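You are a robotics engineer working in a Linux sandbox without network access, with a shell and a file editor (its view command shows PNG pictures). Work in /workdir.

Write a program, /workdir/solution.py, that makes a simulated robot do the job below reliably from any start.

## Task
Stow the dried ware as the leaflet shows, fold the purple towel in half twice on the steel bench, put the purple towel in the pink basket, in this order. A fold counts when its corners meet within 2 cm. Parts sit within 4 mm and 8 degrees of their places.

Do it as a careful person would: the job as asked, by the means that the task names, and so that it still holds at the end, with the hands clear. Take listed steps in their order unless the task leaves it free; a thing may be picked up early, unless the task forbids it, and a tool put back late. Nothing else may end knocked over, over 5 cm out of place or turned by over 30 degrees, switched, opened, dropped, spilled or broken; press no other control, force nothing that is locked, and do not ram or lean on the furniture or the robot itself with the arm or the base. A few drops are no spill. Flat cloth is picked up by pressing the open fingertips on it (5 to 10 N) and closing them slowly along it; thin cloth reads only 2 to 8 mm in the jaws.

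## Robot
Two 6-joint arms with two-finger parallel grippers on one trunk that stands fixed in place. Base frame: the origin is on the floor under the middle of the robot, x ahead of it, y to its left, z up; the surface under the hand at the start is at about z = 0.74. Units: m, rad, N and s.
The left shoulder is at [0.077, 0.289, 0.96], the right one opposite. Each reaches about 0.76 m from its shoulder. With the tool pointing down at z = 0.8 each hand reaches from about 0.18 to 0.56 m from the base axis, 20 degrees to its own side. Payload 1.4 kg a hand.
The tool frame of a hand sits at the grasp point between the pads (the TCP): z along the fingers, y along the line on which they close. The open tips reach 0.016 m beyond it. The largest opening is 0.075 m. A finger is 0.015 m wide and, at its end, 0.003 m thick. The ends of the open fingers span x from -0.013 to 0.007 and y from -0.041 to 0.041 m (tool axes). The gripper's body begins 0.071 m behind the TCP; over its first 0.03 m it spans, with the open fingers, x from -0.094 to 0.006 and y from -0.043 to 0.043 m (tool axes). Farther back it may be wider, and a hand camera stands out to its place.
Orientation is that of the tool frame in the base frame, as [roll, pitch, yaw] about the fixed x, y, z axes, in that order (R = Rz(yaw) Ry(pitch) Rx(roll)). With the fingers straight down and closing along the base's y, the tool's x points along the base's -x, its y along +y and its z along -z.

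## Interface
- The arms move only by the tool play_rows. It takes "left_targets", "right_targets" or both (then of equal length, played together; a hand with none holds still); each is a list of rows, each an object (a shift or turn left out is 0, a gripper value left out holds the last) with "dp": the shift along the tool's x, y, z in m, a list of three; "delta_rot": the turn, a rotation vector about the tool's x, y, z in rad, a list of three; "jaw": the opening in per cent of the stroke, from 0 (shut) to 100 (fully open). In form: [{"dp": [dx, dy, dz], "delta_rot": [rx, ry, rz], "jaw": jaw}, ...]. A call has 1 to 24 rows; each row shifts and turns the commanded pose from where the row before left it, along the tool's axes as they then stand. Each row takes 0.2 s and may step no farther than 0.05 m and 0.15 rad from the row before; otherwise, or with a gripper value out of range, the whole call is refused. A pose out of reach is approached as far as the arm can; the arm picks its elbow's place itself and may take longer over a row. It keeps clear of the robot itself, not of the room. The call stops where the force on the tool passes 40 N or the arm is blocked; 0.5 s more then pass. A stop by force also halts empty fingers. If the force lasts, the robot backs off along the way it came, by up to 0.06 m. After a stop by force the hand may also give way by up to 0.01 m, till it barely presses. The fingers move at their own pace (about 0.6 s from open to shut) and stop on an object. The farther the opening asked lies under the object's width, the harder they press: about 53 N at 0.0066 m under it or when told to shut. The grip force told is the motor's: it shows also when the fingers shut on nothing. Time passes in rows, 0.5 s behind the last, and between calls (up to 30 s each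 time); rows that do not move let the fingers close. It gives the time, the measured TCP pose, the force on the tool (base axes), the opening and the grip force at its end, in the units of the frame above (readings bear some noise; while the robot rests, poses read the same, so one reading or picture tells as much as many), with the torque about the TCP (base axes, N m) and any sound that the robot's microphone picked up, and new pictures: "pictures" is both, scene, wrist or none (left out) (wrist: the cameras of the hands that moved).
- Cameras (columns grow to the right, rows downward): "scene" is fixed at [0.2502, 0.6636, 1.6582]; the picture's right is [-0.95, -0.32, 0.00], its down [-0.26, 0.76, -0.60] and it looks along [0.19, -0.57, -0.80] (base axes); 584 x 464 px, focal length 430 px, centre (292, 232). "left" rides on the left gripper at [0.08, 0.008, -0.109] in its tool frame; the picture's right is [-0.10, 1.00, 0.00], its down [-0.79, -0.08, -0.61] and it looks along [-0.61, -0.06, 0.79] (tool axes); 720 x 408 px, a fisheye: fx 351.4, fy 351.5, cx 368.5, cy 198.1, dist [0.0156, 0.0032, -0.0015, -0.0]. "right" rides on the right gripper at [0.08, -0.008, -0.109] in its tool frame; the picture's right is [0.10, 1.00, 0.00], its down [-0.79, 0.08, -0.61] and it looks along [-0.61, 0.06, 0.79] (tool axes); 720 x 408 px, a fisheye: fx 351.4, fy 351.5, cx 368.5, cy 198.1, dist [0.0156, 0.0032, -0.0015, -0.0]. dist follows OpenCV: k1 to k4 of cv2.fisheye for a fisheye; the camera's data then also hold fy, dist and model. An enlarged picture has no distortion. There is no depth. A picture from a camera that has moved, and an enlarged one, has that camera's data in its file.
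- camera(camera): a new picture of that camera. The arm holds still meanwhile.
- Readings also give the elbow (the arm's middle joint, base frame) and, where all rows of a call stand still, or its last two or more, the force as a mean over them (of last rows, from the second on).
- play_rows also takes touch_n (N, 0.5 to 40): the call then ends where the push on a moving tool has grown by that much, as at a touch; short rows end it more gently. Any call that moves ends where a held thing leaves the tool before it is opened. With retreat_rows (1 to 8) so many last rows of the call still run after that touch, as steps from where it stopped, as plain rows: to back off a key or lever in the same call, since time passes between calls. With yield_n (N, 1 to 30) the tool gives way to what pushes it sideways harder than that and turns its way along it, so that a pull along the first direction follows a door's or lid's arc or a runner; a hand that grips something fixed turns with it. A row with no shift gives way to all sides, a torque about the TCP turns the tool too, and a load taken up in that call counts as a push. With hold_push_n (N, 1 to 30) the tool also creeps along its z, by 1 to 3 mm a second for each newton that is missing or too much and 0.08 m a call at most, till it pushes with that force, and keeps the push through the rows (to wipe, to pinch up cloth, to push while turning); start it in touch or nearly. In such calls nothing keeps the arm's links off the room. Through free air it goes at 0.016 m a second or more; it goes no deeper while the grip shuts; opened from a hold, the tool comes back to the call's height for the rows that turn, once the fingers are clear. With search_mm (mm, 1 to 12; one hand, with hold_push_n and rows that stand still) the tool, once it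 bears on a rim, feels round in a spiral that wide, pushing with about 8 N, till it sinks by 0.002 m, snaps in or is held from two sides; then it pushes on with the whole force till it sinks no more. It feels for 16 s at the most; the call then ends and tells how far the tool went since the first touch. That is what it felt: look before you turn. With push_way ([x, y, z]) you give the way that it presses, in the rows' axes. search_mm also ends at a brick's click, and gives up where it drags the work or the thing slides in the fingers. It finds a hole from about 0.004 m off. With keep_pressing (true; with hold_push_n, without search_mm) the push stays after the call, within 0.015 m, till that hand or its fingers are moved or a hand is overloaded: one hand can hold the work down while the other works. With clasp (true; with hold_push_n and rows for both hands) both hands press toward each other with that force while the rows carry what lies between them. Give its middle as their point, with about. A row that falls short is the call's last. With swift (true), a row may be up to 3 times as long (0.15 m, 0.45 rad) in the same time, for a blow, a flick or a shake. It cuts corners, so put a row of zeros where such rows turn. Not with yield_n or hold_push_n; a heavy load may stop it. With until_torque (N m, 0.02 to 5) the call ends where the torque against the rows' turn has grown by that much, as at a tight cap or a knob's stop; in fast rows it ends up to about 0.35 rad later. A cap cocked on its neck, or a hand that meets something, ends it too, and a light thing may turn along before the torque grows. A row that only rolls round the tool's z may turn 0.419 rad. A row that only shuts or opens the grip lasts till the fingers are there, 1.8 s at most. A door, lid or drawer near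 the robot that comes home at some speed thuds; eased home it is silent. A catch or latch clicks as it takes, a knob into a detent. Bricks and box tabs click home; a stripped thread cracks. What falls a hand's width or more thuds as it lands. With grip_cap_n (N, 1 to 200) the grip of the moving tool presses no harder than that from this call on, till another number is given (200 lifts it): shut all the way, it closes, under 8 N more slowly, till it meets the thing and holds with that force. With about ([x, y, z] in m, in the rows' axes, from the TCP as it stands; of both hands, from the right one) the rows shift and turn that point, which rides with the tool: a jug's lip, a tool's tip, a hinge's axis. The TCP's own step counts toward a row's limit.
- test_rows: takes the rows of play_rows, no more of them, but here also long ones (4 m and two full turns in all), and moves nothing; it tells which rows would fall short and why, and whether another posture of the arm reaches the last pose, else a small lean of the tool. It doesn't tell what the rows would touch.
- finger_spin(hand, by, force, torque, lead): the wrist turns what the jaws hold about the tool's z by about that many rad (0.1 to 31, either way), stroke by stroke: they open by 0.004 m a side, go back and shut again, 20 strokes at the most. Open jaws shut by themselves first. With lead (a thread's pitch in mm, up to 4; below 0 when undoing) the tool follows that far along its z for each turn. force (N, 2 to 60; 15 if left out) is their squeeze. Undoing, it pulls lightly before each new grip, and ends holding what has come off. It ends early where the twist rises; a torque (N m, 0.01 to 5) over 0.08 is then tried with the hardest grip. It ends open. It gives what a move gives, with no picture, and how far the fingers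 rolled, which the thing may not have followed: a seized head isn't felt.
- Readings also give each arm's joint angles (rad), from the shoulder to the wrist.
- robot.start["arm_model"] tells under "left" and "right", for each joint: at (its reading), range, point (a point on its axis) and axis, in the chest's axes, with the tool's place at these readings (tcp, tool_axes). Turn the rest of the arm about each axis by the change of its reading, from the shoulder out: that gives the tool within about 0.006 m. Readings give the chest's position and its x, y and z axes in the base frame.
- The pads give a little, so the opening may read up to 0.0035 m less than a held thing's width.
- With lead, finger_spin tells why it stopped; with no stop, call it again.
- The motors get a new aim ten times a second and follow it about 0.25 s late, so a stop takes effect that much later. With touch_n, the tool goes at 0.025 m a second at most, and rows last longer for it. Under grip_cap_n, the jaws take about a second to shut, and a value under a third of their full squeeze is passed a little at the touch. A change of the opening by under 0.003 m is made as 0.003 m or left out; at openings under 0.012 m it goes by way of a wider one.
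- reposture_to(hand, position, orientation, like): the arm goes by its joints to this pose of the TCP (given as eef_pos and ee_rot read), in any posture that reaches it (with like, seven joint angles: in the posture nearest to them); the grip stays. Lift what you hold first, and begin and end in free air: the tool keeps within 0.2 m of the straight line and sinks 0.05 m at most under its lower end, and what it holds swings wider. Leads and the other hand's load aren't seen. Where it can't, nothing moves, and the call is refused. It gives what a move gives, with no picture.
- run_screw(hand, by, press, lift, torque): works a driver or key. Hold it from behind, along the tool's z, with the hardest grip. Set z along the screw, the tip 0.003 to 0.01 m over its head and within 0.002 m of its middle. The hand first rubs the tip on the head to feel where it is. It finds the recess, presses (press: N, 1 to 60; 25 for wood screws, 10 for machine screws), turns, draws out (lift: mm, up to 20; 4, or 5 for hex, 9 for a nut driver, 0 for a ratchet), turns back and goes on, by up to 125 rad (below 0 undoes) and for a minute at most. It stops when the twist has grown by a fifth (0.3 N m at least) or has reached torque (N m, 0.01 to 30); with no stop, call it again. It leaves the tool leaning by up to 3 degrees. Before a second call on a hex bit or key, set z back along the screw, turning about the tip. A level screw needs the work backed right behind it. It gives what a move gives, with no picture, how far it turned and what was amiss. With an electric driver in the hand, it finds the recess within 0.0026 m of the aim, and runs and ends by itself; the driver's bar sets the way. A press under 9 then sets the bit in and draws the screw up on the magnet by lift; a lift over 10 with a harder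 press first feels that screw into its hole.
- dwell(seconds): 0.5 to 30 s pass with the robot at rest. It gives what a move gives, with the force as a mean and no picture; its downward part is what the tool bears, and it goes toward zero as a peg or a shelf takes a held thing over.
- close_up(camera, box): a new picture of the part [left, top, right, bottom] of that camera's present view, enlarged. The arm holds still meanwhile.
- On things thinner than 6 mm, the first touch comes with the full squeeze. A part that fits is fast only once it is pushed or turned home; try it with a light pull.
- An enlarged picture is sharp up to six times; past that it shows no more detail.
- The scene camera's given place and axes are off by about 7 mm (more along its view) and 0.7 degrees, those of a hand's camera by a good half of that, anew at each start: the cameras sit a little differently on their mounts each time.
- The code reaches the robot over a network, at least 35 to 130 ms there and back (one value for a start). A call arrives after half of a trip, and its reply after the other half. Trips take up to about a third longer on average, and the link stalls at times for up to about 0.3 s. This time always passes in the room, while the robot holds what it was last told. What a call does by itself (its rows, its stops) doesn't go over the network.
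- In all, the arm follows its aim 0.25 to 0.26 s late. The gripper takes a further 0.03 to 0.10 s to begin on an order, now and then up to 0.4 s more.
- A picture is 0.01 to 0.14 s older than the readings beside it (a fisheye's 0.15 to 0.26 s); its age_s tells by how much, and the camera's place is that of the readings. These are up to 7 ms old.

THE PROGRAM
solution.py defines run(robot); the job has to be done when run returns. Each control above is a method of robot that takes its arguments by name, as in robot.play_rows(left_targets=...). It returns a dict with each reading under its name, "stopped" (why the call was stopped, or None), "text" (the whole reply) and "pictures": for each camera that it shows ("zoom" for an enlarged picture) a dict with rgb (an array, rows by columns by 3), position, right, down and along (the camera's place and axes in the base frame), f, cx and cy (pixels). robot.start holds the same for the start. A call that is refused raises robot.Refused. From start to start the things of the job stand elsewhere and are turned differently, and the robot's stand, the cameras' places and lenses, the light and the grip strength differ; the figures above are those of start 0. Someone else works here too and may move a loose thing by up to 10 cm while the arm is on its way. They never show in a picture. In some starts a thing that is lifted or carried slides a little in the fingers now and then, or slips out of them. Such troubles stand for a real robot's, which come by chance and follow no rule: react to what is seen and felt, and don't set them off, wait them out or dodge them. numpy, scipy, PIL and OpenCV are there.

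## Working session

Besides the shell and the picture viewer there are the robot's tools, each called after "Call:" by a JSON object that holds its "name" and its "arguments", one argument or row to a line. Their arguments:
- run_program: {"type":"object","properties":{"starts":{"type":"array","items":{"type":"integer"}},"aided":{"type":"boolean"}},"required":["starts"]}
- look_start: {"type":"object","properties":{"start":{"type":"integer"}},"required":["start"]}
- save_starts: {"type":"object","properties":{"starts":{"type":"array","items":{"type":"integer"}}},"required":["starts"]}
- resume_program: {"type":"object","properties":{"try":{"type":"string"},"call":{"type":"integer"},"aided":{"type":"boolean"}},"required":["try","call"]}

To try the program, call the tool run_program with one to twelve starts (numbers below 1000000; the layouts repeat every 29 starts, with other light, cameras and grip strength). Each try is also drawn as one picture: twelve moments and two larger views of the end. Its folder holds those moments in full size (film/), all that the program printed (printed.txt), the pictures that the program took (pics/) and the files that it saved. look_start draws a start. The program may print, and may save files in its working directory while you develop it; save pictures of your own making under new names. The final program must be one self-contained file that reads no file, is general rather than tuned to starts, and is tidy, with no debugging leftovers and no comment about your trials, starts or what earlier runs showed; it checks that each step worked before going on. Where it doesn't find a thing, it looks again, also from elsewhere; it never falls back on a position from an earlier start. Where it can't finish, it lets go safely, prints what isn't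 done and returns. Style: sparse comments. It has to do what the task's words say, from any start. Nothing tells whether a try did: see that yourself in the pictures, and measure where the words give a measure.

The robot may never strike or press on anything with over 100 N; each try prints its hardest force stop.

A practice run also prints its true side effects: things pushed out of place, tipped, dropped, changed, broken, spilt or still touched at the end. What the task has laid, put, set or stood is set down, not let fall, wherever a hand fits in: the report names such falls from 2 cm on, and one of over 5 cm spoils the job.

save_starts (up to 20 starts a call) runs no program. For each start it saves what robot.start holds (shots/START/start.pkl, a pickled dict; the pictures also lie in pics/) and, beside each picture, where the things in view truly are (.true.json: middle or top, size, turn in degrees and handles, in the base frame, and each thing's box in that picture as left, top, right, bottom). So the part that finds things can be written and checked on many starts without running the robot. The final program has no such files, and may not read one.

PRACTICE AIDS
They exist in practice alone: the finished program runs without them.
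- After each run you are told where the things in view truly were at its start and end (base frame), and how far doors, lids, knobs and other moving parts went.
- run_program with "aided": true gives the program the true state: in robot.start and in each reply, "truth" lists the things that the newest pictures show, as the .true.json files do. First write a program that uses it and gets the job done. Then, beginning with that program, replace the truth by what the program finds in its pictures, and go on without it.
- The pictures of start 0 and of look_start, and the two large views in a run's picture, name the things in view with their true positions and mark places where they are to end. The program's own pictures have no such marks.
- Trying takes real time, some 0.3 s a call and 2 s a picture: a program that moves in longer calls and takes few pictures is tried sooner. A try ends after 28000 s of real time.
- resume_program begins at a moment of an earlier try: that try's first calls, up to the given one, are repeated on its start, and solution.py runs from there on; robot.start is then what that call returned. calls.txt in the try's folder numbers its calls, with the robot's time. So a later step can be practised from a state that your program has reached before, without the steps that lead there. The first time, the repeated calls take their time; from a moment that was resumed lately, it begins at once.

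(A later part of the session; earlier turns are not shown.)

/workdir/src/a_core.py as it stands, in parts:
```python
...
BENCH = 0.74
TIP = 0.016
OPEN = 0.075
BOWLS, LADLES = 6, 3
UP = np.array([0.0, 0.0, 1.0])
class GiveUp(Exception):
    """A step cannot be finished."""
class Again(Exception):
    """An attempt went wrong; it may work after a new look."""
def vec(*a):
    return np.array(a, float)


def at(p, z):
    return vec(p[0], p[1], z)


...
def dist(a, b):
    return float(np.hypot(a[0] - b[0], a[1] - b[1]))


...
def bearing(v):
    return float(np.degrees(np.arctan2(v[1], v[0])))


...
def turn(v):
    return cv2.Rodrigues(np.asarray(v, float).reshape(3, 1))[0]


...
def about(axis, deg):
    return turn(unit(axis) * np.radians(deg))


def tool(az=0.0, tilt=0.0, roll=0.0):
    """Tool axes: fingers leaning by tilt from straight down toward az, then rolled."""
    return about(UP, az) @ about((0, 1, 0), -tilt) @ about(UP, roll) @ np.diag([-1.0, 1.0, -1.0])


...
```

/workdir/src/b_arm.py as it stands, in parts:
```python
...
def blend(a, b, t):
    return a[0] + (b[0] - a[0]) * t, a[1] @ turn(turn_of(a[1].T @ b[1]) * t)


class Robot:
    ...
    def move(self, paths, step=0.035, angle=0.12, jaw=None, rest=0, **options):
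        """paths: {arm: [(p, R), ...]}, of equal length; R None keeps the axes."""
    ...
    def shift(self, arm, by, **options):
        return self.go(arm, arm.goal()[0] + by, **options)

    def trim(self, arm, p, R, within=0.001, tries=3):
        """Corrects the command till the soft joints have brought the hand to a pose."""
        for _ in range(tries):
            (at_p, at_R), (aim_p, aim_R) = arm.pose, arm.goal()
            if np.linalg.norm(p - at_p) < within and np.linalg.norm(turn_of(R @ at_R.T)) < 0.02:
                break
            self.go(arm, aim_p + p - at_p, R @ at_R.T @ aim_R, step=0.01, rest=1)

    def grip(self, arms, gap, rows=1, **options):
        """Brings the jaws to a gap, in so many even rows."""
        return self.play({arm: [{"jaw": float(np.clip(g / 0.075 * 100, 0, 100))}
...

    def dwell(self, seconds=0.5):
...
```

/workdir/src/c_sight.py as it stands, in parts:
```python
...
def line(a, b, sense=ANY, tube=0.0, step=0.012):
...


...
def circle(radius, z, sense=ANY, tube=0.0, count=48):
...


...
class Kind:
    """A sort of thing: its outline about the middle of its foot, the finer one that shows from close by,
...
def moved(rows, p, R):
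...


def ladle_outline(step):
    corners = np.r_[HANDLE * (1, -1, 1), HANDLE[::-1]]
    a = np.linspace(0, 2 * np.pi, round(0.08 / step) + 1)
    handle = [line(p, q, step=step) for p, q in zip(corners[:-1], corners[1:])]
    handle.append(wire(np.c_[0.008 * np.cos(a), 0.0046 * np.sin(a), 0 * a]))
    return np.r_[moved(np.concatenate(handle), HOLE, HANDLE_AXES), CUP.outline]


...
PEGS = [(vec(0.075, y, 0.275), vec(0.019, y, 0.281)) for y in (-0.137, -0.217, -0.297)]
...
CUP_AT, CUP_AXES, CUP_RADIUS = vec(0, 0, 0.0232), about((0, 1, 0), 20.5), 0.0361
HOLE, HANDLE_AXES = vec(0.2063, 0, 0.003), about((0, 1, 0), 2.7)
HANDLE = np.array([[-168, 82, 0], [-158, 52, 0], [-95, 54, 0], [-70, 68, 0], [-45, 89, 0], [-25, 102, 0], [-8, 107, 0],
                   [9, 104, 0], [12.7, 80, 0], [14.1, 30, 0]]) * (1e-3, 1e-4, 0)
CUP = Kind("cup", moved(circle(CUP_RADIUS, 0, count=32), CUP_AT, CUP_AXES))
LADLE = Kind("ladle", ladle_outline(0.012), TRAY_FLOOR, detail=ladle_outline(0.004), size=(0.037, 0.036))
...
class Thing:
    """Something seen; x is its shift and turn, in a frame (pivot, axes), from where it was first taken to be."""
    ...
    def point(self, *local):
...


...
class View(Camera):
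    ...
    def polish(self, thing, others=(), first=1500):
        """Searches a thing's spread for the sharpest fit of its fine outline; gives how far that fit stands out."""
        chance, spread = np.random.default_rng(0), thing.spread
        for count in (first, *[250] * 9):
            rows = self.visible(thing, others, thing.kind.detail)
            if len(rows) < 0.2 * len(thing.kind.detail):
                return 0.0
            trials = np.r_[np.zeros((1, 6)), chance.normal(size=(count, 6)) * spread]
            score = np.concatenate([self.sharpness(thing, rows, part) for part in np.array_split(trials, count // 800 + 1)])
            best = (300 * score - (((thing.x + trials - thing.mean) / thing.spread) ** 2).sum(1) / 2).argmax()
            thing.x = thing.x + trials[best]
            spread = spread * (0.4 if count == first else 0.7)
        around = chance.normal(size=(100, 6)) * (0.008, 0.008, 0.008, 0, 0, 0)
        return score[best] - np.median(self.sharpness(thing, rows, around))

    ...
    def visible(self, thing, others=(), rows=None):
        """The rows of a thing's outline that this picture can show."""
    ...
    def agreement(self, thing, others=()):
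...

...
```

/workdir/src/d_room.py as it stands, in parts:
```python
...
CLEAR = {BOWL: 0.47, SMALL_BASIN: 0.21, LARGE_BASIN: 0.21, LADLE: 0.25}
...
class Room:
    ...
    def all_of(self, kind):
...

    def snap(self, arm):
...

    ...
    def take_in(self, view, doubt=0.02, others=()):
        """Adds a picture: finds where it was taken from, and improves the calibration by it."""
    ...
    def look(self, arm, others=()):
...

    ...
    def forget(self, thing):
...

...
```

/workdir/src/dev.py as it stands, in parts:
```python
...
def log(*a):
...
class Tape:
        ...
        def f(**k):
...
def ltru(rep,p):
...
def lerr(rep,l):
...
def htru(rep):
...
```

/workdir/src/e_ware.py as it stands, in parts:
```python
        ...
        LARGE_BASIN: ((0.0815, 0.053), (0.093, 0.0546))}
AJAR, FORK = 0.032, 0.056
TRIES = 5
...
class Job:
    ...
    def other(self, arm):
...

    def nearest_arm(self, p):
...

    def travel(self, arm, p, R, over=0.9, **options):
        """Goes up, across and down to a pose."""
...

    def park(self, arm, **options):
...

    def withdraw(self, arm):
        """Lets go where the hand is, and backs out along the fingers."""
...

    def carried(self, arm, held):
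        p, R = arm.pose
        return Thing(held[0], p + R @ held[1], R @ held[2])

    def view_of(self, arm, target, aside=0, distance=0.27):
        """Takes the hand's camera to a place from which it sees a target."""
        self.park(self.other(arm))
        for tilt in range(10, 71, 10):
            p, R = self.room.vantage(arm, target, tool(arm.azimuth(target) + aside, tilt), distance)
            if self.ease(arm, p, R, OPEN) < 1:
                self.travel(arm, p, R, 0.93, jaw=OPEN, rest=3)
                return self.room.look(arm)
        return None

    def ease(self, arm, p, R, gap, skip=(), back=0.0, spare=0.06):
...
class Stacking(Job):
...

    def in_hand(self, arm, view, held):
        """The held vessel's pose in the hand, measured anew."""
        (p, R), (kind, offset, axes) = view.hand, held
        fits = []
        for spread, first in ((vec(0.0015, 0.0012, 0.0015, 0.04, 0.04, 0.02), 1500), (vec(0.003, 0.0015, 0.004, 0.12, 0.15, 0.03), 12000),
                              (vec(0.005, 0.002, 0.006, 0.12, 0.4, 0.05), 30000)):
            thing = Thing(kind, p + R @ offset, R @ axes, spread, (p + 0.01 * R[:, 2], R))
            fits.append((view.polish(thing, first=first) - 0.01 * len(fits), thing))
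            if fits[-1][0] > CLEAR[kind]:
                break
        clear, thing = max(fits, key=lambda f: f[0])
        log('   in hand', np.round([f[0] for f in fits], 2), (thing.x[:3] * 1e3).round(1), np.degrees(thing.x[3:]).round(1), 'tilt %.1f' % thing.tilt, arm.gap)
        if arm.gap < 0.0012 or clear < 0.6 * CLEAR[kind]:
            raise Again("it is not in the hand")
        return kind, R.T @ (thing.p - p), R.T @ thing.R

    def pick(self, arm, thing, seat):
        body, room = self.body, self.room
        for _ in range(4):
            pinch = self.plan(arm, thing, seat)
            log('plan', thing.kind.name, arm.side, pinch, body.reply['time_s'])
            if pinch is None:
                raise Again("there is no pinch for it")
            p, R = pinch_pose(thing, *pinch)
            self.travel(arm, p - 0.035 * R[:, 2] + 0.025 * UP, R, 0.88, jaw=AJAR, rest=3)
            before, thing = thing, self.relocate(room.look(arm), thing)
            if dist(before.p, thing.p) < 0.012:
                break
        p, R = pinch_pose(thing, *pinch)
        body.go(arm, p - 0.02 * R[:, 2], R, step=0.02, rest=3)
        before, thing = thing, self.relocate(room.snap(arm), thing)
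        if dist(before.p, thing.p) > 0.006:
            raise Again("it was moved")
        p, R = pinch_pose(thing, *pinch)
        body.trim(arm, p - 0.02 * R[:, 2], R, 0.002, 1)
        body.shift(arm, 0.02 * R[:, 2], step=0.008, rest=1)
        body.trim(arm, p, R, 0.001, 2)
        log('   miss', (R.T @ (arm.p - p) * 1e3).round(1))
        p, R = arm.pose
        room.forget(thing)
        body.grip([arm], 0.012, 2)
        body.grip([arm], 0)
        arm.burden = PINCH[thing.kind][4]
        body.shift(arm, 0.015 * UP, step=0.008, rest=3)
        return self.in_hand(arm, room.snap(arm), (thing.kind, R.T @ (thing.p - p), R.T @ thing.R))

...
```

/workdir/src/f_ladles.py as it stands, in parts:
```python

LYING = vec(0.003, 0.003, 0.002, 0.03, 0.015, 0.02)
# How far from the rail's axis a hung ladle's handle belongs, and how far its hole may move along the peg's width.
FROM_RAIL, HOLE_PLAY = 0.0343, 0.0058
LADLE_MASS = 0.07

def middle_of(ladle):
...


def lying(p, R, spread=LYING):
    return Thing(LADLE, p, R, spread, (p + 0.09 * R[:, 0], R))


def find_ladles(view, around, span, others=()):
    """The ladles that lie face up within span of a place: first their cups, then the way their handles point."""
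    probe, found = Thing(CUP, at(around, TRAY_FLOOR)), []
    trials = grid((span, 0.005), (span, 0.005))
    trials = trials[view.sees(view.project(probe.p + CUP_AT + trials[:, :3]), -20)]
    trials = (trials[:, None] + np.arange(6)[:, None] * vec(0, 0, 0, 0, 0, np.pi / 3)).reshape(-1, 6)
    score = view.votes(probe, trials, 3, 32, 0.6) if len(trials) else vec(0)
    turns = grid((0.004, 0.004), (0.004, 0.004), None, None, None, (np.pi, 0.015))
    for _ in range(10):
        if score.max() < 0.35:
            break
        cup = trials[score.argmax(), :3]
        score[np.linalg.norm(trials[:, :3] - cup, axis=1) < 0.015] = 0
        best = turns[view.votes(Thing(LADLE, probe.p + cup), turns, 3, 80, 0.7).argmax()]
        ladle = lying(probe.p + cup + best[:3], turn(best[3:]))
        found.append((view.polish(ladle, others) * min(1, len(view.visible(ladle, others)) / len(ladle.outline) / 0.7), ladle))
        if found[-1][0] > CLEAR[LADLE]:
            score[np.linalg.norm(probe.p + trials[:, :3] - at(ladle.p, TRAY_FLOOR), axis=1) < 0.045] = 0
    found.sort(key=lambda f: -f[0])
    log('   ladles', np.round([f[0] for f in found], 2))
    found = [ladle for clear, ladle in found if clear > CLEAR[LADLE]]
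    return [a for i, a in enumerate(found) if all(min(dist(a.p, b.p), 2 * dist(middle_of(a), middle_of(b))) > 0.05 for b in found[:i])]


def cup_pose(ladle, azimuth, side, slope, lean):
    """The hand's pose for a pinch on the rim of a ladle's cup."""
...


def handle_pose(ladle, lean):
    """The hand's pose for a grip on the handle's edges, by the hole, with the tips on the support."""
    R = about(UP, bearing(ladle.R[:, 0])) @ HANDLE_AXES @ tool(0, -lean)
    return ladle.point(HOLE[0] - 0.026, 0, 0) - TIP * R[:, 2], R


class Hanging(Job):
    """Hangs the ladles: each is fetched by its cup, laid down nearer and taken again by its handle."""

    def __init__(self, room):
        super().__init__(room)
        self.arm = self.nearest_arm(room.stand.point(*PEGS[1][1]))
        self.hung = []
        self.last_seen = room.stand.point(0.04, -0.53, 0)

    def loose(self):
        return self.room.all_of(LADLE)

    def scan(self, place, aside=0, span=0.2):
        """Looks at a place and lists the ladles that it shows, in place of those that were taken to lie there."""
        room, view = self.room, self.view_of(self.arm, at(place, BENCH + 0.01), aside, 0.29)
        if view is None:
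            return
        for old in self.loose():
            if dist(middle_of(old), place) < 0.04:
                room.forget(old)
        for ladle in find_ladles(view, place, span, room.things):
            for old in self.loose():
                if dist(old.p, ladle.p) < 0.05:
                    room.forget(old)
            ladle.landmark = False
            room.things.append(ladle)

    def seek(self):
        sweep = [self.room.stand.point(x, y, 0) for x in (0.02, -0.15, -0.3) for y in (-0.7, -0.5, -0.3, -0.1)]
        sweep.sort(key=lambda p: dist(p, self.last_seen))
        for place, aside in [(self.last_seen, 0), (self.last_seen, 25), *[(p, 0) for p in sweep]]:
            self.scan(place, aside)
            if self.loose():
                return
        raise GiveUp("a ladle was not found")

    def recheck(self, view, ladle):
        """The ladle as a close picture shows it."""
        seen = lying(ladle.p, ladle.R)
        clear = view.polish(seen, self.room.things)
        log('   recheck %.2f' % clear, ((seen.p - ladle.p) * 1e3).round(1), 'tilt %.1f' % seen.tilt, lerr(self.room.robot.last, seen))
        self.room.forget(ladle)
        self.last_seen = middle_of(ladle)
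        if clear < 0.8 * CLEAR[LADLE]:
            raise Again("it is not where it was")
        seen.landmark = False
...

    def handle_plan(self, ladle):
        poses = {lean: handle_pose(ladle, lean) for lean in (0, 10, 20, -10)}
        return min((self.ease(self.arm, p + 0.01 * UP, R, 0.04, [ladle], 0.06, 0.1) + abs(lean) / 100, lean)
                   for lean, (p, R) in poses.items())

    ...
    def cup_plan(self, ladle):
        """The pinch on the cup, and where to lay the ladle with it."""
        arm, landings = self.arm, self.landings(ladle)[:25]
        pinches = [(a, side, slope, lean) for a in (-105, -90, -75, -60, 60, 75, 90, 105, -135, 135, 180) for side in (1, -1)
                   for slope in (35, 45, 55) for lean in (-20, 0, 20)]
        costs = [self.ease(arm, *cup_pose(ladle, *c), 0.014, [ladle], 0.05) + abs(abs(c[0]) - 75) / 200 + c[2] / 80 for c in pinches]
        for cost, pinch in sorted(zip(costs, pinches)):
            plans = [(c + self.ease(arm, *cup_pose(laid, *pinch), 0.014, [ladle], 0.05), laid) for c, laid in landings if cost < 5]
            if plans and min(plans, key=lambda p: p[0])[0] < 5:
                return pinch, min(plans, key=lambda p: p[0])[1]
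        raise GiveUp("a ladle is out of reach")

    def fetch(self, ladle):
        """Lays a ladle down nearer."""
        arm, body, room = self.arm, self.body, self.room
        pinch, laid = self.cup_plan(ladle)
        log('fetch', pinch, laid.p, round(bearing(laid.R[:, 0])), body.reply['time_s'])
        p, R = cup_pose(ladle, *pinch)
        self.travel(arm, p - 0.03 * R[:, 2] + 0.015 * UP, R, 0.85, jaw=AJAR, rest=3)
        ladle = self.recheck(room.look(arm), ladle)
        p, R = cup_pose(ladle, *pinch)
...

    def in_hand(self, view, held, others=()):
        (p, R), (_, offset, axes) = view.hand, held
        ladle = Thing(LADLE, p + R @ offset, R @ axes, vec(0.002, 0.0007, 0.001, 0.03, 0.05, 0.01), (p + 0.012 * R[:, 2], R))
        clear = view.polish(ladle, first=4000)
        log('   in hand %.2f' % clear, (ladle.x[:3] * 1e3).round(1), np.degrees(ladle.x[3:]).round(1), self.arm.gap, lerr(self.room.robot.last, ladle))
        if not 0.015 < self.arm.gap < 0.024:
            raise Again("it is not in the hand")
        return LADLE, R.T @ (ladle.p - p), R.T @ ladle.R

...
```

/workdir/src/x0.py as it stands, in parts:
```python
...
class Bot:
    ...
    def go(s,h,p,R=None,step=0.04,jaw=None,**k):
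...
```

View /workdir/v/a.png

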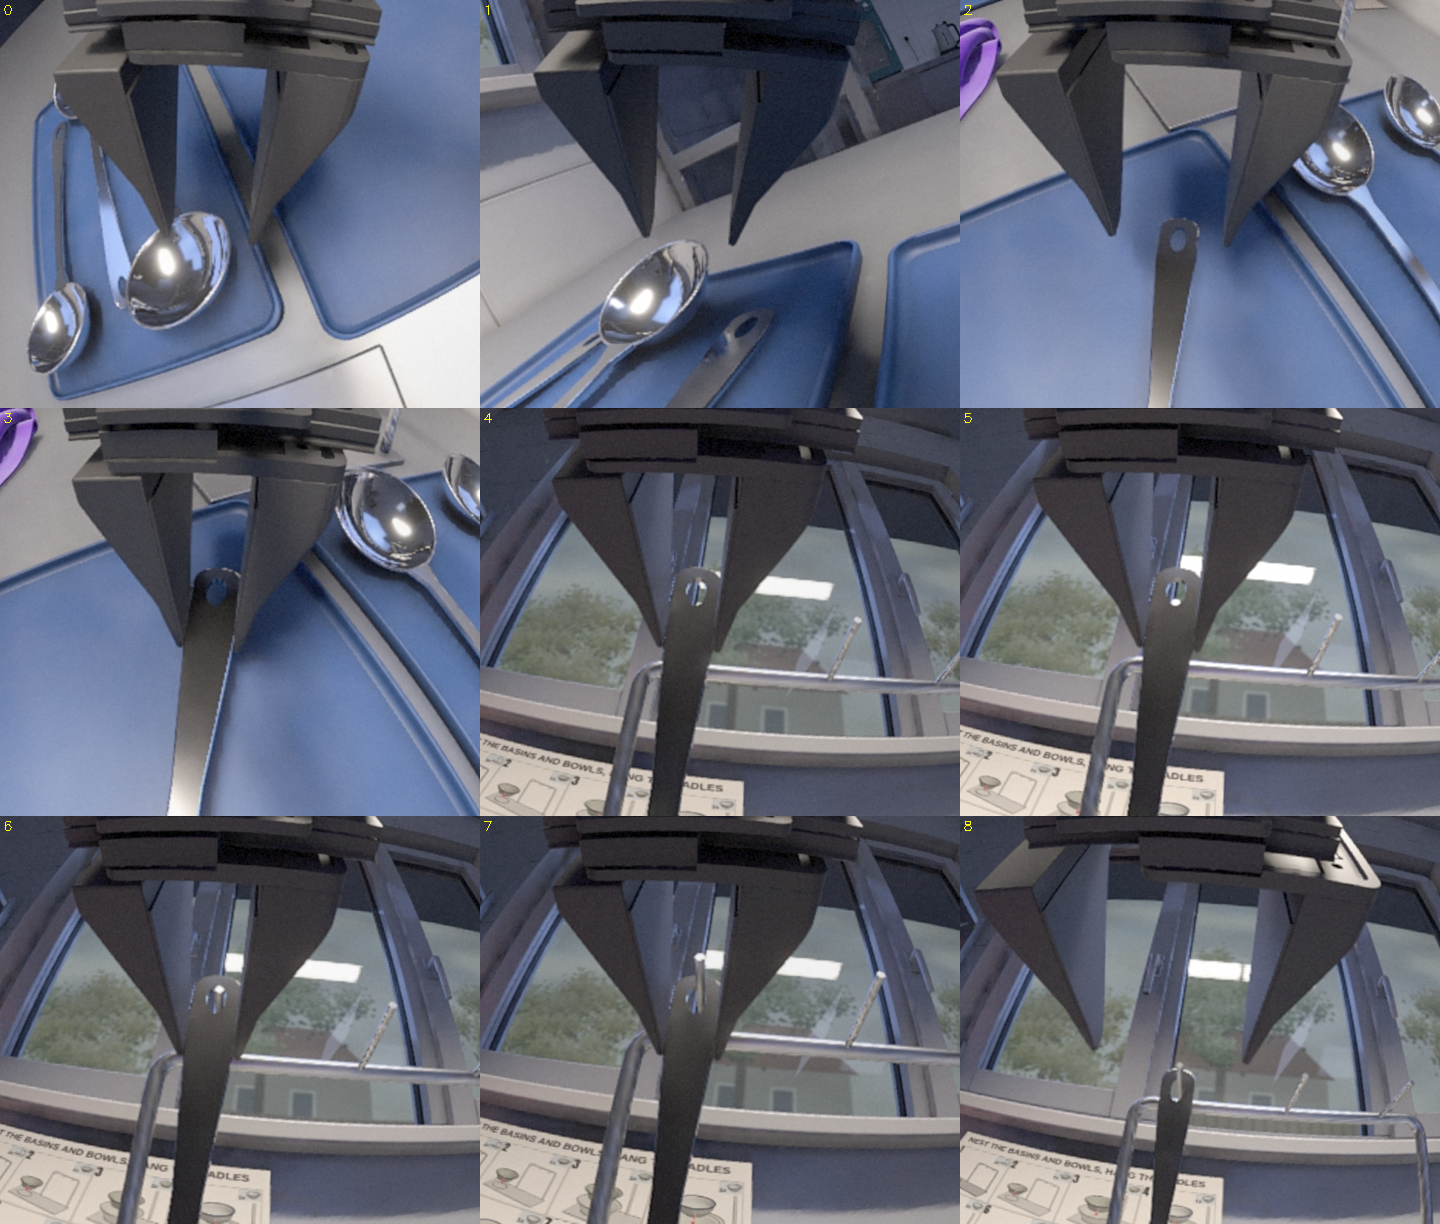

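```bash
cd /workdir && grep -B7 -A3 "sits badly" runs/016_start9/log.txt | cut -c1-170 | head -50; for f in runs/01[3-6]*/log.txt; do grep -H -B3 "left the tool" $f | cut -c1-190; done | head -40
```

```text
   measure 0.69 [-2.8 -0.3 37.7] tilt 2.3 B(0 -1 18|2) B(0 -1 27|2) B(0 -1 37|2) ts
plan bowl left (30, 1, 0) 265.1
   moved 1.7 tilt 0.2
   moved 2.0 tilt 1.3
   miss [-0.6 -0.6  1.2]
   in hand [0.7] [-1.4  0.5 -0.1] [ 1.4 -0.1 -0.2] tilt 2.5 0.0032
   STOP play_rows stopped in row 6 (left hand): the force on the tool changed by as much as was asked; the commanded pose now lies on the row's line, as far along as the 
   AGAIN it sits badly in the hand
   found [0.2819 0.1561 0.7434] 0.9308016231582327
plan bowl left (30, 1, 0) 291.4
   moved 0.5 tilt 0.2
   moved 2.4 tilt 1.4
   miss [0.4 0.2 0.5]
   in hand [0.68] [-1.7 -0.   0.5] [ 1.6 -0.2  0.6] tilt 3.1 0.0036
   STOP play_rows stopped in row 6 (left hand): the force on the tool changed by as much as was asked; the commanded pose now lies on the row's line, as far along as the 
   AGAIN it sits badly in the hand
   found [0.2845 0.1532 0.743 ] 0.8702148306812914
plan bowl left (30, 1, 0) 314.1
   moved 0.5 tilt 1.3
runs/014_start0/log.txt-   moved 1.2 tilt 0.4
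runs/014_start0/log.txt-   miss [ 0.  -0.4  0.8]
runs/014_start0/log.txt-   in hand [0.75] [-1.5 -0.5 -0.1] [ 1.7 -0.1 -1. ] tilt 1.8 0.0043
runs/014_start0/log.txt:   STOP play_rows stopped in row 7 (left hand): the held thing left the tool; the commanded pose is now the measured one
runs/014_start0/log.txt:   AGAIN stopped in row 7 (left hand): the held thing left the tool; the commanded pose is now the measured one
runs/014_start1/log.txt-   moved 1.7 tilt 1.0
runs/014_start1/log.txt-   miss [-0.1  0.3  0.3]
runs/014_start1/log.txt-   in hand [0.69] [-0.8  0.8  0.7] [ 1.7  1.4 -0.6] tilt 2.3 0.004
runs/014_start1/log.txt:   STOP play_rows stopped in row 17 (left hand): the held thing left the tool; the commanded pose is now the measured one
runs/014_start1/log.txt:   AGAIN stopped in row 17 (left hand): the held thing left the tool; the commanded pose is now the measured one
```

```bash
cd /workdir && python3 - <<'E'
s=open('src/c_sight.py').read()
a=s.index('HANDLE = np.array');b=s.index('CUP = Kind')
s=s[:a]+'''HANDLE = np.array([[-168, 80, 0], [-158, 50, 0], [-95, 51, 0], [-70, 65, 0], [-45, 86, 0], [-25, 99, 0], [-8, 104, 0],
                   [8, 101, 0], [12.3, 75, 0], [14.1, 25, 0]]) * (1e-3, 1e-4, 0)
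'''+s[b:]
s=s.replace('''    return np.r_[moved(np.concatenate(handle), HOLE, HANDLE_AXES), CUP.outline]''','''    return np.r_[moved(np.concatenate(handle), HOLE, HANDLE_AXES), cup_outline(round(0.3 / step))]''')
s=s.replace('''def ladle_outline(step):''','''def cup_outline(count):
    return moved(circle(CUP_RADIUS, 0, count=count), CUP_AT, CUP_AXES)


def ladle_outline(step):''')
s=s.replace('CUP = Kind("cup", moved(circle(CUP_RADIUS, 0, count=32), CUP_AT, CUP_AXES))','CUP = Kind("cup", cup_outline(32))')
s=s.replace("if len(rows) < 0.2 * len(thing.kind.detail):","if len(rows) < 0.17 * len(thing.kind.detail):")
open('src/c_sight.py','w').write(s)

s=open('src/e_ware.py').read()
a=s.index('    def in_hand(self');b=s.index('    def pick(self')
s=s[:a]+s[b:]
s=s.replace("    def carried(self, arm, held):",'''    def in_hand(self, arm, view, held):
        """The held thing (kind, place and axes in the hand), measured anew."""
        (p, R), (kind, offset, axes) = view.hand, held
        fits = []
        for spread, first in zip(SLIPS[kind is LADLE], (2500, 12000, 30000)):
            thing = Thing(kind, p + R @ offset, R @ axes, vec(*spread), (p + 0.01 * R[:, 2], R))
            fits.append((view.polish(thing, first=first) - 0.01 * len(fits), thing))
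            if fits[-1][0] > CLEAR[kind] + 0.1 * (kind is LADLE):
                break
        clear, thing = max(fits, key=lambda f: f[0])
        log('   in hand', np.round([f[0] for f in fits], 2), (thing.x[:3] * 1e3).round(1), np.degrees(thing.x[3:]).round(1), 'tilt %.1f' % thing.tilt, arm.gap)
        if arm.gap < 0.0012 or clear < 0.6 * CLEAR[kind]:
            raise Again("it is not in the hand")
        return kind, R.T @ (thing.p - p), R.T @ thing.R

    def carried(self, arm, held):''')
s=s.replace("AJAR, FORK = ",'''# How far a vessel, and a ladle, may have moved in the fingers: from the usual to a bad slide.
SLIPS = (((0.0015, 0.0012, 0.0015, 0.04, 0.04, 0.02), (0.003, 0.0015, 0.004, 0.12, 0.15, 0.03), (0.005, 0.002, 0.006, 0.12, 0.4, 0.05)),
         ((0.002, 0.0006, 0.0007, 0.03, 0.04, 0.01), (0.006, 0.001, 0.002, 0.08, 0.15, 0.03), (0.012, 0.001, 0.003, 0.15, 0.4, 0.05)))
AJAR, FORK = ''')
open('src/e_ware.py','w').write(s)

s=open('src/f_ladles.py').read()
s=s.replace('''LYING = vec(0.003, 0.003, 0.002, 0.03, 0.015, 0.02)
# How far from the rail's axis a hung ladle's handle belongs, and how far its hole may move along the peg's width.
FROM_RAIL, HOLE_PLAY = 0.0343, 0.0058
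''','''LYING, PROPPED = vec(0.003, 0.003, 0.0012, 0.03, 0.01, 0.02), vec(0.005, 0.005, 0.006, 0.15, 0.06, 0.03)
# How far in front of the rail's axis a handle belongs, and how far under the peg its hole's middle then lies.
FROM_RAIL, HOLE_PLAY = 0.0343, 0.0058
''')
s=s.replace('''def lying(p, R, spread=LYING):
    return Thing(LADLE, p, R, spread, (p + 0.09 * R[:, 0], R))
''','''def fit_ladle(view, p, R, others):
    """A lying ladle, fitted from a first guess; and how clearly it shows."""
    fits = []
    for spread, first in ((LYING, 1500), (PROPPED, 4000)):
        ladle = Thing(LADLE, p, R, spread, (p + 0.09 * R[:, 0], R))
        ladle.landmark = False
        fits.append((view.polish(ladle, others, first) - 0.04 * len(fits), ladle))
        if fits[0][0] > CLEAR[LADLE] + 0.05:
            break
    return max(fits, key=lambda f: f[0])
''')
s=s.replace('''        ladle = lying(probe.p + cup + best[:3], turn(best[3:]))
        found.append((view.polish(ladle, others) * min(1, len(view.visible(ladle, others)) / len(ladle.outline) / 0.7), ladle))
''','''        clear, ladle = fit_ladle(view, probe.p + cup + best[:3], turn(best[3:]), others)
        found.append((clear * min(1, len(view.visible(ladle, others)) / len(ladle.outline) / 0.7), ladle))
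''')
a=s.index('class Hanging');b=s.index('    def handle_plan')
s=s[:a]+'''class Hanging(Job):
    """Hangs the ladles: each is fetched by its cup, laid down nearer and taken again by its handle."""

    def __init__(self, room):
        super().__init__(room)
        self.arm = self.nearest_arm(room.stand.point(*PEGS[1][1]))
        self.last_seen = None

    def scan(self, place, aside):
        """The ladles at and around a place; they replace those that were taken to lie there."""
        room, view = self.room, self.view_of(self.arm, at(place, BENCH + 0.01), aside, 0.29)
        found = find_ladles(view, place, 0.2, room.things) if view else []
        for old in room.all_of(LADLE):
            if dist(middle_of(old), place) < 0.03 or any(dist(old.p, new.p) < 0.05 for new in found):
                room.forget(old)
        room.things += found
        return sorted(found, key=lambda ladle: dist(middle_of(ladle), self.arm.foot))

    def seek(self):
        """Yields loose ladles: from where one was last, then from everywhere."""
        stand = self.room.stand
        known = [self.last_seen] if self.last_seen is not None else []
        known += sorted(map(middle_of, self.room.all_of(LADLE)), key=lambda p: dist(p, self.arm.foot))
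        sweep = [stand.point(x, y, 0) for y in (-0.53, -0.72, -0.33, -0.13) for x in (0.04, -0.13, -0.3)]
        sweep.sort(key=lambda p: dist(p, known[0]) if known else 0)
        for place, aside in [*[(p, aside) for p in known for aside in (0, 30)], *[(p, 0) for p in sweep]]:
            yield from self.scan(place, aside)

    def recheck(self, ladle):
        """The ladle as a picture from close by shows it."""
        clear, seen = fit_ladle(self.room.look(self.arm), ladle.p, ladle.R, self.room.things)
        log('   recheck %.2f' % clear, ((seen.p - ladle.p) * 1e3).round(1), 'tilt %.1f' % seen.tilt, lerr(self.room.robot.last, seen))
        self.room.forget(ladle)
        if clear < CLEAR[LADLE]:
            raise Again("it is not where it was")
        return seen

'''+s[b:]
s=s.replace('''    return ladle.point(HOLE[0] - 0.026, 0, 0) - TIP * R[:, 2], R''','''    return ladle.point(HOLE[0] - 0.024, 0, 0) - TIP * R[:, 2], R''')
s=s.replace('''        poses = {lean: handle_pose(ladle, lean) for lean in (0, 10, 20, -10)}
''','''        """The cost of the best grip on the handle, and the tool's lean in it."""
        if ladle.tilt > 6:
            return 9.0, 0
        poses = {lean: handle_pose(ladle, lean) for lean in (0, 10, 20, -10)}
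''')
s=s.replace('''        """The pinch on the cup, and where to lay the ladle with it."""''','''        """The pinch on the cup, and where to lay the ladle with it; None if there is none."""''')
s=s.replace('''        raise GiveUp("a ladle is out of reach")
''','''        return None
''')
a=s.index('    def fetch(self')
s=s[:a]+'''    def fetch(self, ladle, pinch, laid):
        """Lays a ladle down nearer."""
        arm, body = self.arm, self.body
        log('fetch', pinch, laid.p, round(bearing(laid.R[:, 0])), body.reply['time_s'])
        p, R = cup_pose(ladle, *pinch)
        self.travel(arm, p - 0.03 * R[:, 2] + 0.015 * UP, R, 0.85, jaw=AJAR, rest=3)
        ladle = self.recheck(ladle)
        p, R = cup_pose(ladle, *pinch)
        body.go(arm, p - 0.018 * R[:, 2], R, step=0.015, jaw=0.02, rest=1)
        body.trim(arm, p - 0.018 * R[:, 2], R, 0.002, 1)
        body.shift(arm, 0.018 * R[:, 2], step=0.008, rest=1)
        body.trim(arm, p, R, 0.0015, 2)
        p, R = arm.pose
        body.grip([arm], 0.008, 2)
        body.grip([arm], 0)
        arm.burden = LADLE_MASS
        body.shift(arm, 0.035 * UP, step=0.012)
        log('   lifted', arm.gap, ltru(body.reply, ladle.p))
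        if arm.gap < 0.0008:
            raise Again("it is not in the hand")
        spin = laid.R @ ladle.R.T
        p, R = laid.p + spin @ (p - ladle.p), spin @ R
        body.go(arm, p + 0.035 * UP, R, step=0.025, angle=0.08)
        body.go(arm, p + 0.002 * UP, R, step=0.01, rest=1)
        log('   laid', arm.gap, arm.force, ltru(body.reply, laid.p))
        body.grip([arm], 0.016, 2)
        arm.burden, self.last_seen = 0, middle_of(laid)
        body.move({arm: [(p - 0.025 * R[:, 2] + 0.003 * UP, R), (p - 0.03 * R[:, 2] + 0.04 * UP, R)]}, step=0.012)

    def take(self, ladle, lean):
        """Grips a lying ladle by its handle and lifts it."""
        arm, body = self.arm, self.body
        log('take', lean, body.reply['time_s'])
        p, R = handle_pose(ladle, lean)
        self.travel(arm, p + 0.05 * UP, R, 0.85, jaw=0.045, rest=3)
        ladle = self.recheck(ladle)
        p, R = handle_pose(ladle, lean)
        body.go(arm, p + 0.012 * UP, R, step=0.015, jaw=0.036, rest=1)
        body.trim(arm, p + 0.012 * UP, R, 0.001, 2)
        body.shift(arm, -0.016 * UP, step=0.005, rest=2)
        log('   down', ((arm.p - p) * 1e3).round(1), arm.force)
        body.grip([arm], 0.022, 3)
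        body.grip([arm], 0)
        arm.burden = LADLE_MASS
        held = LADLE, R.T @ (ladle.p - p) + vec(R[:, 0] @ (p - arm.p), 0, 0), R.T @ ladle.R
        body.shift(arm, 0.025 * UP, step=0.008, rest=3)
        if arm.gap < 0.015:
            raise Again("it is not gripped by its edges")
        return self.in_hand(arm, self.room.snap(arm), held)

    def on_peg(self, peg, forward=FROM_RAIL, drop=HOLE_PLAY):
        """A ladle that hangs plumb, so far in front of the rail, with its hole so far under the peg's line."""
        stand, (root, tip) = self.room.stand, PEGS[peg]
        R = stand.R @ about((0, 1, 0), -90) @ HANDLE_AXES.T
        hole = stand.point(*(root + (tip - root) * forward / (root - tip)[0])) - drop * UP
        return Thing(LADLE, hole - R @ HOLE, R, vec(0.005, 0.0015, 0.0008, 0.015, 0.015, 0.08), (hole, stand.R))

    def holding(self, held, ladle):
        R = ladle.R @ held[2].T
        return ladle.p - R @ held[1], R

    def look_at_rack(self):
        for doubt in (0.015, 0.025, 0.05):
            view = self.room.take_in(self.room.snap(self.arm), doubt)
            log('   rack', ''.join(t.kind.name[0] for t in view.marks), np.round(view.agreement(self.room.stand), 2), np.degrees(view.x).round(2))
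            if self.room.stand in view.marks:
                return view
        raise Again("the rack is not seen")

    def face(self, peg, back=0.07, tilt=90, doubt=0.0):
        """Brings the open hand before a peg, and looks."""
        stand = self.room.stand
        self.park(self.other(self.arm))
        self.travel(self.arm, stand.point(*(PEGS[peg][1] - vec(back, 0, 0.012))), stand.R @ tool(0, tilt), 0.88, jaw=OPEN, rest=3)
        return self.room.take_in(self.room.snap(self.arm), doubt) if doubt else self.look_at_rack()

    def measure(self, peg, view):
        """How far in front of the rail a ladle hangs on a peg; None if there is none."""
        fits = []
        for forward in (FROM_RAIL, 0.02, 0.046):
            ladle = self.on_peg(peg, forward)
            fits.append((view.polish(ladle, first=3000) - 0.02 * (forward != FROM_RAIL), forward - ladle.x[0]))
        clear, forward = max(fits)
        log('   peg', peg, np.round(fits, 4).tolist(), 'x %.1f' % (75 - 1e3 * forward), htru(self.room.robot.last))
        return forward if clear > CLEAR[LADLE] else None

    def swing(self, held, first, last):
        """The hand's way that carries a ladle from one pose to another, its cup in a straight line."""
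        return [self.holding(held, Thing(LADLE, *blend((first.p, first.R), (last.p, last.R), t))) for t in np.linspace(0, 1, 6)]

    def thread(self, held, peg):
        """Puts the hole over the peg's end; gives the grip as it then is, or None if the handle met the peg."""
        arm, body = self.arm, self.body
        body.go(arm, *self.holding(held, self.on_peg(peg, 0.068, 0)), step=0.015, rest=3)
        for _ in range(3):
            held = self.in_hand(arm, self.look_at_rack(), held)
            p, R = self.holding(held, self.on_peg(peg, 0.064, 0))
            close = np.linalg.norm(arm.p - p) < 0.002
            body.trim(arm, p, R, 0.0007, 3)
            if close:
                break
            body.dwell()
        log('   before', ((arm.p - p) * 1e3).round(1), arm.force, htru(body.reply))
        p, R = self.holding(held, self.on_peg(peg, 0.046, 0))
        if body.shift(arm, p - arm.p, step=0.004, rest=3, touch_n=9):
            return None
        now = self.in_hand(arm, self.room.snap(arm), held)
        short = np.linalg.norm(self.carried(arm, now).point(*HOLE) - self.on_peg(peg, 0.046, 0).origin)
        log('   in', ((arm.p - p) * 1e3).round(1), 'short %.1f' % (1e3 * short), arm.force, htru(body.reply))
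        return now if short < 0.0065 else None

    def release(self, held, peg):
        """Brings a ladle along its peg to its place, lowers it and lets go."""
        arm, body = self.arm, self.body
        for drop in (0.001, HOLE_PLAY - 0.0005):
            p, R = self.holding(held, self.on_peg(peg, FROM_RAIL, drop))
            body.shift(arm, p - arm.p, step=0.004, rest=1)
        body.trim(arm, p, R, 0.001, 2)
        body.grip([arm], 0.04, 4)
        arm.burden = 0
        log('   open', ((arm.p - p) * 1e3).round(1), arm.force, htru(body.reply))
        body.shift(arm, -0.05 * R[:, 2], step=0.015)

    def hang(self, ladle, lean, peg):
        arm, body = self.arm, self.body
        held = self.take(ladle, lean)
        low, high = Thing(LADLE, at(ladle.p, BENCH + 0.04), ladle.R), self.on_peg(peg, 0.11, -0.015)
        body.move({arm: self.swing(held, low, high)}, step=0.025, angle=0.08)
        for _ in range(3):
            with suppress(Again):
                if threaded := self.thread(held, peg):
                    return self.release(threaded, peg)
            if arm.gap < 0.01:
                raise Again("it has slipped out")
        body.move({arm: [*self.swing(held, high, low), self.holding(held, ladle)]}, step=0.02, angle=0.08)
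        raise Again("it does not go on the peg")

    def shift_along(self, peg, forward):
        """Takes hold of a hung ladle again and brings it to its place."""
        arm, body, flat = self.arm, self.body, Thing(LADLE, np.zeros(3))
        p, R = handle_pose(flat, 0)
        held = LADLE, -R.T @ (p - 0.003 * UP), R.T
        p, R = self.holding(held, self.on_peg(peg, forward))
        body.move({arm: [(p - 0.04 * R[:, 2], R), (p, R)]}, step=0.015, jaw=0.04, rest=1)
        body.trim(arm, p, R, 0.001, 2)
        body.grip([arm], 0, 5)
        arm.burden = LADLE_MASS
        body.shift(arm, 0.004 * UP, rest=1)
        self.release(held, peg)

    def put_back(self):
        """After a mishap: lowers a ladle that lies in the fingers, lets go and backs out."""
        arm = self.arm
        if arm.burden:
            self.last_seen = at(arm.p + 0.1 * arm.R[:, 0] * (arm.gap > 0.01 or arm.p[2] > 0.83), BENCH)
            if arm.gap > 0.0008 and arm.p[2] < 0.83:
                with suppress(Again):
                    self.body.shift(arm, (BENCH + 0.02 - arm.p[2]) * UP, step=0.005, touch_n=8)
        self.withdraw(arm)

    def bring_one(self, peg):
        """One attempt to hang a ladle, or to bring one nearer; tells whether it was brought to the peg."""
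        for ladle in self.seek():
            cost, lean = self.handle_plan(ladle)
            self.last_seen = middle_of(ladle)
            if cost < 5:
                self.hang(ladle, lean, peg)
                self.last_seen = None
                return True
            if plan := self.cup_plan(ladle):
                self.fetch(ladle, *plan)
                return False
        raise GiveUp("no ladle was found within reach")

    def fill(self, peg):
        may_hang, shifts = False, 0
        for _ in range(2 * TRIES):
            try:
                forward = self.measure(peg, self.face(peg)) if may_hang else None
                if forward is None:
                    may_hang = self.bring_one(peg)
                elif abs(forward - FROM_RAIL) < 0.0025 or shifts == 3:
                    return
                else:
                    shifts += 1
                    self.shift_along(peg, forward)
            except Again as why:
                log('   AGAIN', why)
                may_hang = may_hang or self.arm.p[2] > 0.95
                self.put_back()
        raise GiveUp("a ladle could not be hung")

    def run(self):
        for peg, back, tilt, doubt in ((1, 0.1, 70, 0.05), (0, 0.04, 90, 0.04), (2, 0.05, 90, 0.02)):
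            self.face(peg, back, tilt, doubt)
        self.body.shift(self.arm, -0.08 * self.arm.R[:, 2])
        for peg in range(LADLES):
            self.fill(peg)
'''
open('src/f_ladles.py','w').write(s)
E
cat src/x0.py; tail -3 runs/017_start33/calls.txt
```

```text
import numpy as np, cv2, pickle
from scipy.spatial.transform import Rotation as Rot
np.set_printoptions(precision=4,suppress=True,linewidth=200)
def rv(v): return Rot.from_rotvec(v).as_matrix()
def ori(az=0,tilt=0,roll=0):
    "az: heading; tilt: from straight down toward heading; roll about the tool axis (ccw seen from above)"
    d=np.radians
    return rv([0,0,d(az)])@rv([0,-d(tilt),0])@rv([0,0,d(roll)])@np.diag([-1.,1,-1])
def ik(side,p,R):
    s=1 if side=='left' else -1
    w=np.asarray(p)-0.1663*R[:,2]-0.044*R[:,0]-[0.06,0.3*s,0.96]
    az=np.arctan2(w[1],w[0]); e=np.array([np.cos(az),np.sin(az),0]); n=np.array([-e[1],e[0],0])
    z=R[:,2]; yaw=np.arcsin(np.clip(z@n,-1,1)); pit=np.arctan2(-z[2],z@e)
    r=w@e-0.074*np.cos(pit)-0.02; h=w[2]+0.074*np.sin(pit)
    D=np.hypot(r,h); a,b=0.264,0.2522
    if D>=a+b: return None
    q2=np.pi/2-np.arctan2(h,r)-np.arccos(np.clip((a*a+D*D-b*b)/(2*a*D),-1,1))
    q4=np.pi-np.arccos(np.clip((a*a+b*b-D*D)/(2*a*b),-1,1))+0.2402
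    q5=pit-(q2+q4-np.pi/2)
    x0=-(e*np.sin(pit)+np.array([0,0,np.cos(pit)])); y0=np.cross(z,x0)
    q7=np.arctan2(R[:,0]@y0,R[:,0]@x0)
    return np.array([-s*az,q2,0,q4,q5,np.pi/2+s*yaw,-s*q7]),D
class Bot:
    def __init__(s,robot):
        s.r=robot; s.last=robot.start; s.log=[]
        s.cmd={h:s.pose(h) for h in('left','right')}
    def pose(s,h): return np.array(s.last[h+'_eef_pos']),Rot.from_euler('xyz',s.last[h+'_ee_rot']).as_matrix()
    def rows(s,h,p,R,step=0.04,turn=0.12,jaw=None,n=None):
        p0,R0=s.cmd[h]; p=np.array(p,float); w=Rot.from_matrix(R0.T@R).as_rotvec()
        n=n or max(1,int(np.ceil(max(np.linalg.norm(p-p0)/step,np.linalg.norm(w)/turn))))
        out=[]
        for i in range(n):
            Ri=R0@rv(w*i/n); row={'dp':(Ri.T@(p-p0)/n).tolist(),'delta_rot':(w/n).tolist()}
            if jaw is not None: row['jaw']=jaw
            out.append(row)
        s.cmd[h]=(p,R); return out
    def play(s,h,rows,**k):
        for i in range(0,len(rows),24):
            s.last=s.r.play_rows(**{h+'_targets':rows[i:i+24]},**k)
            if s.last['stopped']: break
        s.show(h); return s.last
    def show(s,h):
        p,R=s.pose(h); L=s.last
        print('t%.1f'%L['time_s'],h[0],p,'err',np.round((p-s.cmd[h][0])*1000,1),np.round(np.degrees(Rot.from_matrix(R@s.cmd[h][1].T).as_rotvec()),1),'F',L[h+'_force'],'gap',L[h+'_finger_gap'],L[h+'_grip_force'],L['stopped'] or '')
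    def go(s,h,p,R=None,step=0.04,jaw=None,**k):
        return s.play(h,s.rows(h,p,s.cmd[h][1] if R is None else R,step=step,jaw=jaw),**k)
    def pic(s,c): return s.r.camera(camera=c)['pictures'][c]
    def zoom(s,c,box): return s.r.close_up(camera=c,box=[int(b) for b in box])['pictures']['zoom']
def proj(c,P):
    d=np.atleast_2d(P)-c['position']; x,y,z=d@c['right'],d@c['down'],d@c['along']
    if 'dist' in c:
        r=np.hypot(x,y)+1e-12; t=np.arctan2(r,z); k=c['dist']; t=t*(1+k[0]*t**2+k[1]*t**4+k[2]*t**6+k[3]*t**8)
        return np.c_[c['cx']+c['f']*t*x/r,c['cy']+c['fy']*t*y/r]
    return np.c_[c['cx']+c['f']*x/z,c['cy']+c['f']*y/z]
def things(rep,name): return [t for t in (rep['truth']['things'] if isinstance(rep['truth'],dict) else rep['truth']) if name in t['name']]
405 641.9 s play_rows
406 644.3 s play_rows
407 644.4 s camera
```

```bash
cd /workdir && ls runs/008_start1/pics runs/007_start1/pics | grep png | tr '\n' ' '; tail -n 32 runs/008_start1/solution.py | cut -c1-200; cut -c1-220 runs/008_start1/log.txt | tail -20
```

```text
000_left.png 000_right.png 000_scene.png 006_left.png 007_zoom.png 008_zoom.png 012_left.png 013_zoom.png 016_left.png 017_zoom.png 021_left.png 022_zoom.png 000_left.png 000_right.png 000_scene.png 006_left.png 007_zoom.png 011_left.png 012_zoom.png 015_left.png 016_zoom.png 023_right.png 024_zoom.png 027_right.png 031_right.png 032_zoom.png 036_right.png 037_zoom.png 040_right.png 041_zoom.png 046_right.png 047_zoom.png 052_zoom.png 055_zoom.png 056_zoom.png 057_zoom.png     return np.array(eye)-R@a.mount[0],R
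def run(robot):
  try:
    b=setup(robot,1); L,R=b.arms
    def see(a,eye,tg,w=None,roll=0,tag=''):
        try:
            p,Rm=looking(a,vec(*eye),vec(*tg),roll); b.go(a,p,Rm,rest=3)
        except GiveUp as e:
            log(e); return
        state(b,tag); q=a.q; b.dwell(0.5); log('creep',np.degrees(a.q-q))
        snap(b,a,tag)
        if w: snap(b,a,tag,vec(*tg),w)
    b.go(R,(0.3,-0.45,0.98),tool())
    b.go(L,(0.45,0.15,0.98),tool(0,30))
    see(L,(0.52,0.04,0.90),(0.85,-0.085,0.79),100,tag='leaflet')
    see(L,(0.46,0.06,1.0),(0.62,0.04,0.745),250,tag='ring')
    see(L,(0.50,0.10,1.06),(0.70,-0.17,1.0),200,tag='pegs')
    b.go(L,(0.35,0.2,0.98),tool(0,10))
    b.go(R,(0.4,-0.3,0.98),tool(0,20))
    see(R,(0.45,-0.2,0.95),(0.70,-0.18,1.0),300,tag='pegs')
    see(R,(0.42,-0.15,1.02),(0.68,-0.12,0.745),None,tag='plate')
    see(R,(0.5,-0.4,1.02),(0.70,-0.2,1.0),200,tag='pegs')
    see(R,(0.5,-0.47,1.0),(0.63,-0.47,0.755),380,tag='ladle')
    see(R,(0.47,-0.42,0.90),(0.63,-0.47,0.755),400,tag='ladle')
    b.go(R,(0.4,-0.2,0.98),tool(0,10))
    b.go(R,(0.36,-0.25,0.85),tool(-17,25,-60),rest=3); b.dwell(); snap(b,R,'basin'); snap(b,R,'basin',vec(.35,-.42,.77),400)
    b.go(R,(0.35,-0.3,0.98),tool(0,10))
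    b.grip([R],0.0); b.dwell(); snap(b,R,'shut',R.p,150)
    b.grip([R],0.03); b.dwell(); snap(b,R,'half',R.p,200)
    szoom(robot,R.p+UP*0.07,0.3)
    szoom(robot,vec(.4,-.47,.77),0.4)
  finally: save()
   9.6 ring r [ 0.2984 -0.4504  0.9798] err [-1.3 -0.5 -0.2] [-0.1 -0.   0.1] F [ 0.2  0.6 -0.6] gap 0.0749 0.1 
creep [0. 0. 0. 0. 0. 0.]
  14.0 pegs l [ 0.5744 -0.013   1.0738] err [-0.2 -0.  -0.6] [0.3 0.2 0.3] F [-3.2  0.4 -1.3] gap 0.0749 0.0 
  14.0 pegs r [ 0.2984 -0.4504  0.9798] err [-1.3 -0.5 -0.2] [-0.1 -0.   0.1] F [-0.9  0.2  0.6] gap 0.0749 0.1 
creep [0. 0. 0. 0. 0. 0.]
  23.0 pegs l [0.3501 0.1985 0.9788] err [ 0.1 -1.5 -1.1] [-0.4  0.2 -0.4] F [ 1.4 -0.7  0.5] gap 0.0749 0.0 
  23.0 pegs r [ 0.5683 -0.1828  1.0126] err [-1.4 -0.2  0. ] [ 0.3  0.1 -0. ] F [-1.4 -0.8  0.4] gap 0.0749 0.0 
creep [0. 0. 0. 0. 0. 0.]
  27.4 plate l [0.3501 0.1985 0.9788] err [ 0.1 -1.5 -1.1] [-0.4  0.2 -0.4] F [2.6 0.  0.4] gap 0.0749 0.2 
  27.4 plate r [ 0.5357 -0.1295  0.9541] err [ 0.1 -0.6  2.7] [ 0.  -0.7  0.1] F [-3.8 -1.2 -2.2] gap 0.0749 0.1 
creep [0. 0. 0. 0. 0. 0.]
  31.6 pegs l [0.3499 0.1986 0.9785] err [-0.1 -1.4 -1.4] [-0.4  0.2 -0.4] F [ 1.5 -0.2 -0.7] gap 0.0749 0.0 
  31.6 pegs r [ 0.5863 -0.3029  1.0478] err [-2.1 -2.4 -0.6] [-0.1  0.3 -0.6] F [-2.2  0.7 -0.4] gap 0.0749 0.1 
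creep [0. 0. 0. 0. 0. 0.]
  36.3 ladle l [0.35   0.1989 0.9785] err [ 0.  -1.1 -1.4] [-0.3  0.2 -0.4] F [0.9 0.1 0.5] gap 0.0749 0.0 
  36.3 ladle r [ 0.5942 -0.4604  0.9032] err [-0.2  1.6  1. ] [ 0.2 -0.3  0.6] F [-5.6  2.5 -2.1] gap 0.0749 0.1 
creep [0. 0. 0. 0. 0. 0.]
  39.5 ladle l [0.35   0.1989 0.9791] err [-0.  -1.1 -0.8] [-0.3  0.1 -0.4] F [ 0.7 -0.1 -0.3] gap 0.0749 0.1 
  39.5 ladle r [ 0.5881 -0.4489  0.8401] err [-1.9  0.4 -3. ] [0.4 0.4 0.3] F [ 0.5 -0.7  0.1] gap 0.0749 0.0 
creep [ 0.      0.     -0.0573  0.      0.0573  0.    ]
```

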